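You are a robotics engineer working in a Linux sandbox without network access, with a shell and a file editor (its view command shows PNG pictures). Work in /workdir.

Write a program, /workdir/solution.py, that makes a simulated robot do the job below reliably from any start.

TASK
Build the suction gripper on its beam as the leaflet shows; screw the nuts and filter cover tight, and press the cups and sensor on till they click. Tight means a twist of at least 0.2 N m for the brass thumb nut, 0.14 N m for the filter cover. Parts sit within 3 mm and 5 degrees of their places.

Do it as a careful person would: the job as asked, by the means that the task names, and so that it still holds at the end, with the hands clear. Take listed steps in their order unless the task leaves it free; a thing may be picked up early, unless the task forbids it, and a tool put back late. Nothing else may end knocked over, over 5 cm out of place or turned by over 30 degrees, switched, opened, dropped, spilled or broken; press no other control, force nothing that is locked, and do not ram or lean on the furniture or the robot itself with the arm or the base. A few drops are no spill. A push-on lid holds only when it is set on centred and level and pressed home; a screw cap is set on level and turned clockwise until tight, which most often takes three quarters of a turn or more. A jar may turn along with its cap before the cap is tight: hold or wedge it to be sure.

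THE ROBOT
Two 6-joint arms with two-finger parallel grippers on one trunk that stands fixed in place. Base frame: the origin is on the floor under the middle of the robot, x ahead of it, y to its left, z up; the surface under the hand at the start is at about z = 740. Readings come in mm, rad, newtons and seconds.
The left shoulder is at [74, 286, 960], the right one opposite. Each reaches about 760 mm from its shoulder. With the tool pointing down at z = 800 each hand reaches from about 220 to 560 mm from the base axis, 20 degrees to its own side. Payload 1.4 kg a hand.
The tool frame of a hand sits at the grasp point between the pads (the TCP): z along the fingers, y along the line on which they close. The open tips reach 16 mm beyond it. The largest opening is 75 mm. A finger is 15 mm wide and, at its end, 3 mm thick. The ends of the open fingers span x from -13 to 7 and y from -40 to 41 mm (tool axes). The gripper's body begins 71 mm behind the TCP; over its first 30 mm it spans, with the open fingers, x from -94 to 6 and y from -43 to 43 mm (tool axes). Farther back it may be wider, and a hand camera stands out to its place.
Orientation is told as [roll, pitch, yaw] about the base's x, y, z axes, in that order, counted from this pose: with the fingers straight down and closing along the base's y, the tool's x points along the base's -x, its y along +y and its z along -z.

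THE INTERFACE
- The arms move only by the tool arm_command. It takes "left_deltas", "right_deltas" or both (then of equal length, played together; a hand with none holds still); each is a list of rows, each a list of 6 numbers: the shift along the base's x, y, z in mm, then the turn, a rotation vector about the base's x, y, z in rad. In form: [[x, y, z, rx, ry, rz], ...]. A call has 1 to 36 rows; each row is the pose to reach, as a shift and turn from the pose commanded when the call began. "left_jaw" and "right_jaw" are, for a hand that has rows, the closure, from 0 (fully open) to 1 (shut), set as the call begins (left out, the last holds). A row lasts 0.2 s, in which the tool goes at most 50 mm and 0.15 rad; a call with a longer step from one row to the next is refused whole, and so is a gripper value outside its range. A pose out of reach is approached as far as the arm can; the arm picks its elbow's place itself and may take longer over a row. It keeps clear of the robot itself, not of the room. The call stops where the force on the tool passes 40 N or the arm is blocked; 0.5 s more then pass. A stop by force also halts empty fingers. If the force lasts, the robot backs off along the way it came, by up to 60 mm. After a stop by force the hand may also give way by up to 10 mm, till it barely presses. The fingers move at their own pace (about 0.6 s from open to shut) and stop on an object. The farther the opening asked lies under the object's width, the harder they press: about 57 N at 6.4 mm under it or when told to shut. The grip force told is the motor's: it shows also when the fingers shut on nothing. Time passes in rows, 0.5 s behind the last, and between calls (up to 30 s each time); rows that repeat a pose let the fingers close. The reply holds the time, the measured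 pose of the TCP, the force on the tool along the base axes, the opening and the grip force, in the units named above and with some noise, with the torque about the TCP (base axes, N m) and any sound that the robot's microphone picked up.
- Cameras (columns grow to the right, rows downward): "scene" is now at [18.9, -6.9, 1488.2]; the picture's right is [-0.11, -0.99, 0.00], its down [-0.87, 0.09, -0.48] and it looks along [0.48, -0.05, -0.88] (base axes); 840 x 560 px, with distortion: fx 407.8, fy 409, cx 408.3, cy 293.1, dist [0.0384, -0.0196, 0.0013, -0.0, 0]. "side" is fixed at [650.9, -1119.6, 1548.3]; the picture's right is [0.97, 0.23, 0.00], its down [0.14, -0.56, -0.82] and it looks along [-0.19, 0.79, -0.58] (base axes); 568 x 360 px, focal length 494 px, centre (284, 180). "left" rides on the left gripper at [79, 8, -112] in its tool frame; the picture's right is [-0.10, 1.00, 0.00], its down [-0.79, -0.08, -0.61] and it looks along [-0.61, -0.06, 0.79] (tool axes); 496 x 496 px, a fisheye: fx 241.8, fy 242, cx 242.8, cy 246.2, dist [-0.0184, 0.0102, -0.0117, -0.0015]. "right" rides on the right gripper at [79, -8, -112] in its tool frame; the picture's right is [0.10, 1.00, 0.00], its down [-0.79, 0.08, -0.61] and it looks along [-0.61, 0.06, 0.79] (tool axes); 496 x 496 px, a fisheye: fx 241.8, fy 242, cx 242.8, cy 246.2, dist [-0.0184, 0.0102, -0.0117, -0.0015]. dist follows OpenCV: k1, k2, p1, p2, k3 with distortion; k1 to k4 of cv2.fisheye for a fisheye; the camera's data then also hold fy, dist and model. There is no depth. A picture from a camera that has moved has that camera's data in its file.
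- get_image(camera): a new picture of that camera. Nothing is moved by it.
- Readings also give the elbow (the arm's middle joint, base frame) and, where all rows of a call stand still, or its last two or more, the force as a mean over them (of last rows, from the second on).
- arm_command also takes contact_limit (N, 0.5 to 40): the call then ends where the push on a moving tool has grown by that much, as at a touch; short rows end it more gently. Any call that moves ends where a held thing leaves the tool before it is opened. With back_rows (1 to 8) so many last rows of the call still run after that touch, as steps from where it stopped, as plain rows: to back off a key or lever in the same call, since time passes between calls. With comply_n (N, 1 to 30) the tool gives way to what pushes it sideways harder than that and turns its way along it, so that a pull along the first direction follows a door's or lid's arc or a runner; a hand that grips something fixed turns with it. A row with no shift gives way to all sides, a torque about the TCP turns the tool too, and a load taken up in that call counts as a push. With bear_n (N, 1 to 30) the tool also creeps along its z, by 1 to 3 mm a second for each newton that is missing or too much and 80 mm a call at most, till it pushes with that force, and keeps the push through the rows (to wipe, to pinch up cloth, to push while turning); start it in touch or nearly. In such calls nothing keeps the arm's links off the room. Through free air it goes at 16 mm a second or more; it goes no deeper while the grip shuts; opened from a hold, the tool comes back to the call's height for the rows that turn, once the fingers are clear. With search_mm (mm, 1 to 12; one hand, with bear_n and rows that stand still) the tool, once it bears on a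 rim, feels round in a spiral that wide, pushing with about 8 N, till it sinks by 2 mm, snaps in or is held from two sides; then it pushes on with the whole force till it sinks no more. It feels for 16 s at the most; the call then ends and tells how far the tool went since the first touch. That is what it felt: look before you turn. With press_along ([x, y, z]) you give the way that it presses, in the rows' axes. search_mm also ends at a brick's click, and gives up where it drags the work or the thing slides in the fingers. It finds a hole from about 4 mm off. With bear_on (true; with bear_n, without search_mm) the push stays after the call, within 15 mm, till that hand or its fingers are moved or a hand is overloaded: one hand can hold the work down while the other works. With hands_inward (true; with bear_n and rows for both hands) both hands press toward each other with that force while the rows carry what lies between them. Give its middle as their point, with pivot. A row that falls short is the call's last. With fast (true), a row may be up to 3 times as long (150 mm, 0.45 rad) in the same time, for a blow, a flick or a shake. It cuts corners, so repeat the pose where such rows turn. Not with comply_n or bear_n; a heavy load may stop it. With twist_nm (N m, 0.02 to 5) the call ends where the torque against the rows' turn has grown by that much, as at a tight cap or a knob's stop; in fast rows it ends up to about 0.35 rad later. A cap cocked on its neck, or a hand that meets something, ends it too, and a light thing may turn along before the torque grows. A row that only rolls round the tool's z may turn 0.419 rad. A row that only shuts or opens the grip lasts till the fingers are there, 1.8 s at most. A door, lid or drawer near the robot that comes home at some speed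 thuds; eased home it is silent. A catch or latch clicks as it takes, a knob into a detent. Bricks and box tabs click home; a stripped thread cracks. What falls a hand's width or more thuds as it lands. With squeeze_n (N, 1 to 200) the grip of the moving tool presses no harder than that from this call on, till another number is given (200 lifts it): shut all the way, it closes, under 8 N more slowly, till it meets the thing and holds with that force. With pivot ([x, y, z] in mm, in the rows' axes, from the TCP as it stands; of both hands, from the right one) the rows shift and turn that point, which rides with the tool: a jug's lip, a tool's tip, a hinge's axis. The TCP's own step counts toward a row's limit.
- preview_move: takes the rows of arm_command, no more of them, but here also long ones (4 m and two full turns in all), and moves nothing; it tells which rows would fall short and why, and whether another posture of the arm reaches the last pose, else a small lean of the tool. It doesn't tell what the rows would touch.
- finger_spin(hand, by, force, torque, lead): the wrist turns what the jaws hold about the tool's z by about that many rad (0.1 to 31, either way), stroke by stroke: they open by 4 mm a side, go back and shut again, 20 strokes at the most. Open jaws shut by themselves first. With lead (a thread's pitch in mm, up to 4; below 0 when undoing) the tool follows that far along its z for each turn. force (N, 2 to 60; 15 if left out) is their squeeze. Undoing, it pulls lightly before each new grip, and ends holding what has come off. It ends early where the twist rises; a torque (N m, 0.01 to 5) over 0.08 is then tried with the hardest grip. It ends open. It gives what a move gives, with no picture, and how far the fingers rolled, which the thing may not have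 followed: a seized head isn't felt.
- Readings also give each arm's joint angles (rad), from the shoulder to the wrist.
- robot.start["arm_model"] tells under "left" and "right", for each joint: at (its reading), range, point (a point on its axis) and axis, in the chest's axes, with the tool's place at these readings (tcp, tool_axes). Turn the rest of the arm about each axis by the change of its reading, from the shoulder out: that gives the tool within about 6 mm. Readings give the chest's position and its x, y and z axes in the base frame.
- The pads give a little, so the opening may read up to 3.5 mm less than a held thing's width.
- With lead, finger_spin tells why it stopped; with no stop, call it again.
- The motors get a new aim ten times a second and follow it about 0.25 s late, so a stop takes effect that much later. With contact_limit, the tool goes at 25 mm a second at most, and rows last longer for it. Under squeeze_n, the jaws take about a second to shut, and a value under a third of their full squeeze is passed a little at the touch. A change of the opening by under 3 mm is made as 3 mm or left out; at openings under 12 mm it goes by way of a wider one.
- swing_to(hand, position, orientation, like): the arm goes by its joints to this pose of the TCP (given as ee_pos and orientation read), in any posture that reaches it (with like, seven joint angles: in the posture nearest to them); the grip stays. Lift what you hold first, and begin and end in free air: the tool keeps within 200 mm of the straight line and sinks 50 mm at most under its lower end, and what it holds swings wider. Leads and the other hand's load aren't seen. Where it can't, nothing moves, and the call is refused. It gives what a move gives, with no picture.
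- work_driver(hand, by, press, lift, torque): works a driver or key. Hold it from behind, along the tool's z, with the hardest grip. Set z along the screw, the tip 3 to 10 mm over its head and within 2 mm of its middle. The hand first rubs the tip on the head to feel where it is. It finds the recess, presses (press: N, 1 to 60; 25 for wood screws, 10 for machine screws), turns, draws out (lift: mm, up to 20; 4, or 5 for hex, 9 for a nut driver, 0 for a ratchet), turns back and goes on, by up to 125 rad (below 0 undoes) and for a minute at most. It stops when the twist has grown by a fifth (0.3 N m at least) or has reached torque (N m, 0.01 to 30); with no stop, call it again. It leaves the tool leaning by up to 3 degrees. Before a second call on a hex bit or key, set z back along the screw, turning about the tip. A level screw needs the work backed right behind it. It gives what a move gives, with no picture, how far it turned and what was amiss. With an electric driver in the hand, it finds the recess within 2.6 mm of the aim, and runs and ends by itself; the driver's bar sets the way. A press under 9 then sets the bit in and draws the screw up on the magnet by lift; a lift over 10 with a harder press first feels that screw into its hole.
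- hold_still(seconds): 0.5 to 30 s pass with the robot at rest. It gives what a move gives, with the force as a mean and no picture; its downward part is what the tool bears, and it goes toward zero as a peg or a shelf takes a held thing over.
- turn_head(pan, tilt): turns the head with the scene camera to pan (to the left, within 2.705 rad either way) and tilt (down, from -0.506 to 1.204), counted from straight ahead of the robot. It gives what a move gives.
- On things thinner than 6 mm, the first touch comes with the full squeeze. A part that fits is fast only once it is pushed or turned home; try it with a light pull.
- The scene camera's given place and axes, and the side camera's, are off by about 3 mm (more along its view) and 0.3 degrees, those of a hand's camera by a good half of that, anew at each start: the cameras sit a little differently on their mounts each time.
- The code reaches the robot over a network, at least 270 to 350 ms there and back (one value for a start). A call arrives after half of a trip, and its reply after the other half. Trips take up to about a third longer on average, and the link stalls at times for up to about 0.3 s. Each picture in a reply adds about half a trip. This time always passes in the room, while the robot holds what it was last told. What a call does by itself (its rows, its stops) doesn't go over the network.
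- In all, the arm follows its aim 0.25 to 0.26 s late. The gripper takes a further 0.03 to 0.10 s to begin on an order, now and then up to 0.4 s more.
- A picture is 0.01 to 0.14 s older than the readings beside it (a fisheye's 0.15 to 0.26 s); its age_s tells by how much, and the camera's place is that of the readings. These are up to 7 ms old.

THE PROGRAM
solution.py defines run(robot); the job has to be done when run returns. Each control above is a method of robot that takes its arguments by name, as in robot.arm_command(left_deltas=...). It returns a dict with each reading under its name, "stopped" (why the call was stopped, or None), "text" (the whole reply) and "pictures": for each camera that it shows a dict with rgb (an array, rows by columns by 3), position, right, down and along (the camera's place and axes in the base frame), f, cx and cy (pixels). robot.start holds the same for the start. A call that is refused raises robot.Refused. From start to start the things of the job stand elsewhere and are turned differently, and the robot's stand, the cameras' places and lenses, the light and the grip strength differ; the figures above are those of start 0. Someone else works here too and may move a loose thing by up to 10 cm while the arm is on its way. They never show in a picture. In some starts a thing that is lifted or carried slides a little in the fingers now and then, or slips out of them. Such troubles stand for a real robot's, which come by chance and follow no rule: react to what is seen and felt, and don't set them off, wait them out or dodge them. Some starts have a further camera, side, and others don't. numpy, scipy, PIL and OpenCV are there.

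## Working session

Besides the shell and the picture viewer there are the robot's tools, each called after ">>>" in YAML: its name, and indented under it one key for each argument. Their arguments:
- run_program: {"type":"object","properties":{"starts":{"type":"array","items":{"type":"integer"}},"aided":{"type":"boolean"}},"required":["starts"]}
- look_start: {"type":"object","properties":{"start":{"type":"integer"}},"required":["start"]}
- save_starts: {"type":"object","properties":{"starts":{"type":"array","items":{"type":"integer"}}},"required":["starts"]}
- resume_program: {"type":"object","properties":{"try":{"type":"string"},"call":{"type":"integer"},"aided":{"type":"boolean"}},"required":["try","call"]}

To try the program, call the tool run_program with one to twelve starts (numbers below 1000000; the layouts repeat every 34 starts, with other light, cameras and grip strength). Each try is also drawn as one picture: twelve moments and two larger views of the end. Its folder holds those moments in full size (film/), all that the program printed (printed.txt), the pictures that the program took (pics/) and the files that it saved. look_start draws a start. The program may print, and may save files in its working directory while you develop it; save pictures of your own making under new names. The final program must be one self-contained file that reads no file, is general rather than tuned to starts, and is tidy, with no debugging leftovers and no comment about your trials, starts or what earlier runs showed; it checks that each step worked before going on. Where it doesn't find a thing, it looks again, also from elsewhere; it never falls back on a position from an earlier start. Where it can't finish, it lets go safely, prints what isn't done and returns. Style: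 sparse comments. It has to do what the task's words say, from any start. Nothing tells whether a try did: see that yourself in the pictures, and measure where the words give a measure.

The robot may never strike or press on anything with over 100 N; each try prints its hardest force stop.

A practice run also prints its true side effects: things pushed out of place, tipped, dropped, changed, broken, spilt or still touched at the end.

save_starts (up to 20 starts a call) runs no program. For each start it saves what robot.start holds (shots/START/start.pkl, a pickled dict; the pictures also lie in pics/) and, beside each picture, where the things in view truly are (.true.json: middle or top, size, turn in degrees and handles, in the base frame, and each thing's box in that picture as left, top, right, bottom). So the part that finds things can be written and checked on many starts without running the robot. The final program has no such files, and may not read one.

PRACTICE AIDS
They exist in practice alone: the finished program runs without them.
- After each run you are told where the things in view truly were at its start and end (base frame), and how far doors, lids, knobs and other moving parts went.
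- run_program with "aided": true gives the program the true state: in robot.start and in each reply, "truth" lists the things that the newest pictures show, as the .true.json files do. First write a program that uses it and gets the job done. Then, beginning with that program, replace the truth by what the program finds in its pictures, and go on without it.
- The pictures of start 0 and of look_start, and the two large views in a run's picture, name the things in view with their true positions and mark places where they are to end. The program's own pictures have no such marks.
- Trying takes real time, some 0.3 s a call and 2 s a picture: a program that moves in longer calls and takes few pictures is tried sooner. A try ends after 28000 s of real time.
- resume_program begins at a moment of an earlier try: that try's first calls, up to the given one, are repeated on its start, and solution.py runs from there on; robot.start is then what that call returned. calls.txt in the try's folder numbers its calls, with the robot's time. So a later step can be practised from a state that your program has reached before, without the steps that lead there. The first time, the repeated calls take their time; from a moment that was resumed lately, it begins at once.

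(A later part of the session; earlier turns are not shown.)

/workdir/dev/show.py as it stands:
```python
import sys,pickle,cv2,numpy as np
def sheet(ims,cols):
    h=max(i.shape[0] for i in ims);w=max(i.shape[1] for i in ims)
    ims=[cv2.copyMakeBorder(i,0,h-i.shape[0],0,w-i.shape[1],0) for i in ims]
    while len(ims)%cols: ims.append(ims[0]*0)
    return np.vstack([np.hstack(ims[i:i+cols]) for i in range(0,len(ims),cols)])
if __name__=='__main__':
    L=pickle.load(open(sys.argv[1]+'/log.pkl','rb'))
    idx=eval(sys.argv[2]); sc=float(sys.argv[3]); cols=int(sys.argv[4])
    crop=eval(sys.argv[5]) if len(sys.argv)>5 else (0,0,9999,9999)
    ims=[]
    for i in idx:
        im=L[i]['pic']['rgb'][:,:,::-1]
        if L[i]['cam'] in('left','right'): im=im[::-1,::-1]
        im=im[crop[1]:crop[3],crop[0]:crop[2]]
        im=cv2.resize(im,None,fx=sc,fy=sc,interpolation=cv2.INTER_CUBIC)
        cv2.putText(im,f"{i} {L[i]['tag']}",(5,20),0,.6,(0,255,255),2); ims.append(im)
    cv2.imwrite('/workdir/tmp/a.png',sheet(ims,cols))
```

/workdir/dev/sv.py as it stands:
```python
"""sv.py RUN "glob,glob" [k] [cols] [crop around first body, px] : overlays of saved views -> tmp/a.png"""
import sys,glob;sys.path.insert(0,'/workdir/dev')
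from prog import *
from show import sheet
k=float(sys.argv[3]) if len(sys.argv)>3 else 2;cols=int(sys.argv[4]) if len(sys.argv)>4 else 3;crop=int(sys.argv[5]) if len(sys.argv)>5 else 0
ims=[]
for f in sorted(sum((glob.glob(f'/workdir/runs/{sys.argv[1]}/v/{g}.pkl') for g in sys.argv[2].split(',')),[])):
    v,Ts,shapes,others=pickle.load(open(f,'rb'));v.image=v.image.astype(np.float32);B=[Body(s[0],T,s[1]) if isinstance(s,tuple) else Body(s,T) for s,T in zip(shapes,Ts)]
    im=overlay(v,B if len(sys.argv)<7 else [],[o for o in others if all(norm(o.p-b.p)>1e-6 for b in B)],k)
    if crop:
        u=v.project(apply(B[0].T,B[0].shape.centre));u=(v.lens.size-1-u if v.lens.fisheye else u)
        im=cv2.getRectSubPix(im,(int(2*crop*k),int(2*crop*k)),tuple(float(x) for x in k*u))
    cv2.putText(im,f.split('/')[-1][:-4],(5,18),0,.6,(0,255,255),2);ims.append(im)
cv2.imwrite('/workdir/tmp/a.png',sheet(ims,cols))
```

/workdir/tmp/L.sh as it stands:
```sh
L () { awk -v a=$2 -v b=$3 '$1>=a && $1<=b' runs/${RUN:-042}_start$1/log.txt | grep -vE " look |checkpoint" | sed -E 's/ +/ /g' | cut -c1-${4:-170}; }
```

View /workdir/tmp/a.png

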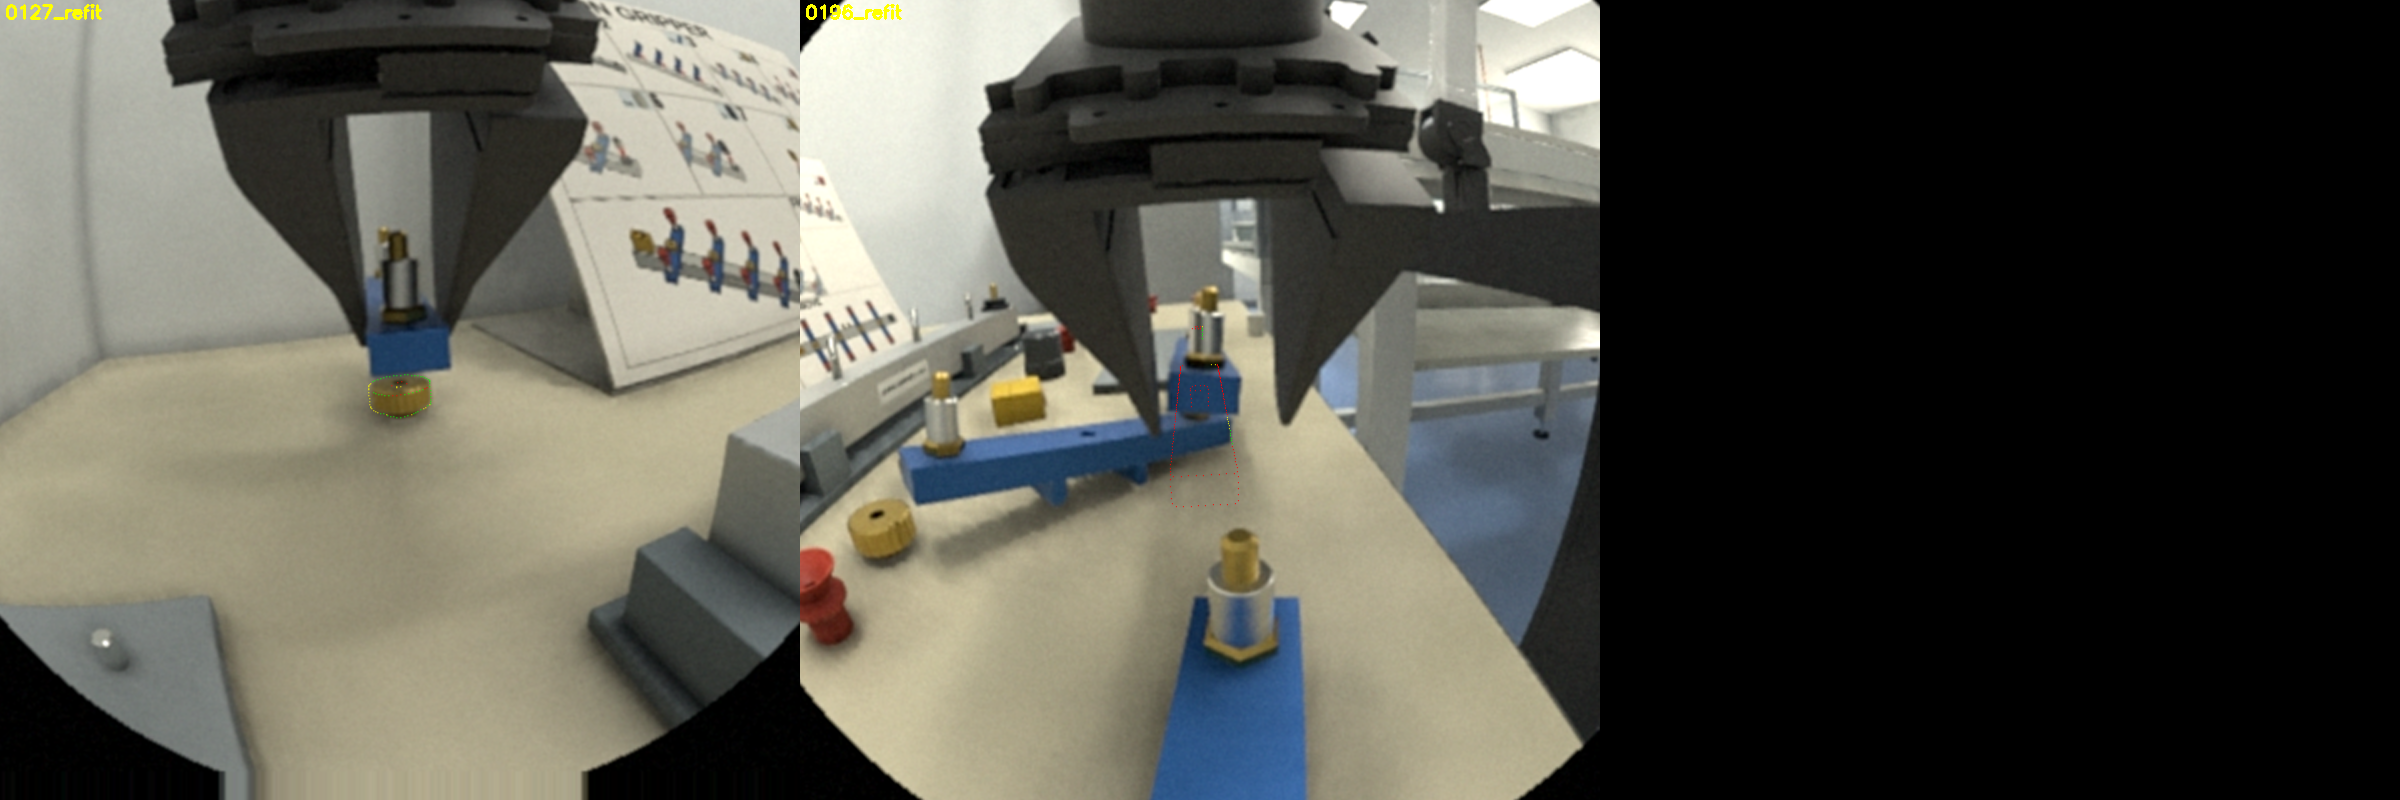

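```bash
cd /workdir; export RUN=047; . tmp/L.sh; L 18 37 48 170 | grep -v "absent\|blob\| look"; L 18 270 342 170 | grep -v "absent\|blob\| look\|=====" | head -42; grep -h "^ *[0-9]* *[0-9.]* *beam" runs/047_start*/log.txt; L 2 42 58 170 | grep -v "absent\|blob\| look";  L 36 49 64 170 | grep -v "absent\|blob\| look"; python3 dev/sv.py 047_start18 "0274*refit*,0272*refit*,0303*refit*,0305*refit*,0041*refit*" 2 3 200 >/dev/null
```

```text
 37 98.2 ===== 12.9 cross arm at [680. 156.] tilt 0 left h((0, 56.15, 35), None, 0) o27 pick(-15,35) -> [515. 435.] (60,35)
 40 110.0 refit cross arm 0.78 239 [ 0.37 0.18 -0.2 0. 0. -0.01] [679.77 155.87 763.35]
 42 113.5 refit cross arm 0.7 215 [-0.12 -0.05 -0.21 0. 0. 0.06] [680.14 156.05 763.15]
 45 119.3 at grasp [ 1.01 -0.06 -0.5 -0.01 -0.12 0.06]
 46 121.4 closed 13.7 51.4 [([676.0, 149.0, 764.0], 0, 15.0, [740.0, 787.0])]
 47 122.9 TROUBLE Trouble('the fingers did not take the cross arm')
 272 586.9 refit cross arm 0.32 252 [-1.4 0.25 -2.09 0. 0. -0.15] [790.42 373.03 763.35]
 274 590.1 refit cross arm 0.31 207 [ 0.17 0.17 0.65 -0. 0. 0.8 ] [789.01 373.28 761.26]
 281 603.4 at grasp [-0.31 1.37 -1.77 0.14 -0.25 0.42]
 282 605.4 closed 0.0 39.7 []
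 283 606.9 TROUBLE Trouble('the fingers did not take the cross arm')
 288 617.2 refit cross arm 0.32 258 [-0.1 0.14 -0.54 -0. 0. 5.72] [789.18 373.45 761.92]
 290 621.9 refit cross arm 0.24 176 [ 0.91 -0.29 1.43 0. 0. -0.17] [789.08 373.59 761.38]
 297 634.6 at grasp [ 0.84 0.43 2.47 -0.41 -0.42 -0.39]
 298 636.7 closed 0.0 40.0 []
 299 638.2 TROUBLE Trouble('the fingers did not take the cross arm')
 304 648.9 refit cross arm 0.31 252 [-0.35 -0.23 -1. 0. 0. -0.67] [789.08 373.59 761.38]
 306 652.2 refit cross arm 0.3 210 [ 0.2 0.41 1.06 0. 0. -0.32] [788.73 373.36 760.38]
 313 663.9 at grasp [ 0.96 -0.57 -1.48 -0.16 -0.1 -0.29]
 314 666.0 closed 0.0 40.2 []
 315 667.5 TROUBLE Trouble('the fingers did not take the cross arm')
 319 674.8 refit cross arm 0.3 253 [ 0.19 -0.03 -0.31 0. 0. 0.22] [788.93 373.77 761.44]
 321 678.2 refit cross arm 0.32 206 [ 0.17 0.7 1.22 -0. 0. 0.44] [789.12 373.74 761.13]
 326 687.1 at grasp [ 0.35 -0.05 0.34 -0.21 -0.16 -0.15]
 327 689.2 closed 0.0 40.0 []
 328 690.7 TROUBLE Trouble('the fingers did not take the cross arm')
 332 699.4 refit cross arm 0.29 242 [-0.67 0.48 -1.34 0. 0. -0.59] [789.29 374.45 762.35]
 334 703.1 refit cross arm 0.55 197 [-0.46 20.77 1.44 -0. 0. 0.42] [788.62 374.93 761.01]
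 339 712.5 at grasp [ 0.37 0.56 -0.39 -0.38 -0.12 -0.38]
 340 714.5 closed 0.0 40.2 [([793.0, 402.0, 763.0], 0, 178.0, [740.0, 787.0])]
 341 716.4 TROUBLE Trouble('the fingers did not take the cross arm')
   0    0.0 beam 0.83 [641.1   34.14 740.  ]
   0    0.0 beam 0.8 [597.18  34.42 740.  ]
   0    0.0 beam 0.82 [596.82 -28.23 740.  ]
   0    0.0 beam 0.81 [588.07 -18.85 740.  ]
   0    0.0 beam 0.8 [592.09 -25.34 740.  ]
   0    0.0 beam 0.84 [640.29  28.06 740.  ]
   0    0.0 beam 0.85 [595.48 -16.99 740.  ]
 42 106.9 ===== 13.0 cup at [658. -39.] tilt 0 right h((0, 0, 13), None, 6.5) PINCH 30 o39 pick(38,45) -> [ 415. -298.] (0,40)
 45 120.5 refit cup 0.9 70 [ 0.21 -1.32 -0.12 0. 0. -0. ] [658.34 -38.5 751.52]
 47 123.8 refit cup 0.0 0 [0. 0. 0. 0. 0. 0.] [658.55 -39.82 751.41]
 47 123.8 flipped? 0.0 0
 54 135.1 at grasp [-1.34 0.45 0.7 -0.76 -0. -0.44]
 55 137.1 closed 20.0 0.1 [([655.0, -29.0, 752.0], 5, 86.0, [739.0, 764.0])]
 58 143.8 held cup 0.04 99 [ 0.01 -0.01 0.12 0.01 0.04 0. ] 20.0 range -3.3 -0.36
 58 143.8 slid? 0.05 99 [ 0.02 0.02 -0.3 0.03 2.42 0. ]
 58 143.8 slid? 0.06 95 [-0.05 -0.12 -0.51 0.05 4.12 0.01]
 58 143.8 TROUBLE Moved('the cup is not in the fingers')
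 49 138.2 ===== 12.8 cup at [653. -35.] tilt 0 right h((0, 0, 13), None, 6.5) PINCH 30 o39 pick(38,45) -> [ 412. -295.] (0,40)
 51 146.7 refit cup 0.93 53 [ 0.16 -1.8 -0.23 0. 0. 0. ] [653.39 -35.12 751.52]
 53 150.1 refit cup 0.0 0 [0. 0. 0. 0. 0. 0.] [653.55 -36.91 751.3 ]
 53 150.1 flipped? 0.0 0
 59 160.6 at grasp [ 0.26 -0.7 0.13 0.08 -0.35 -0. ]
 60 162.7 closed 20.4 1.8 [([656.0, -32.0, 751.0], 0, 88.0, [740.0, 763.0])]
 63 169.5 held cup 0.01 99 [-0.04 -0.03 0.12 0. -0.05 -0. ] 20.0 range -3.34 -0.37
 63 169.5 slid? 0.04 93 [ 0.09 0.09 1.19 -0.05 2.53 -0. ]
 63 169.5 slid? 0.04 89 [ 0.05 -0.04 1.17 -0.03 3.09 -0. ]
 63 169.5 TROUBLE Moved('the cup is not in the fingers')
```

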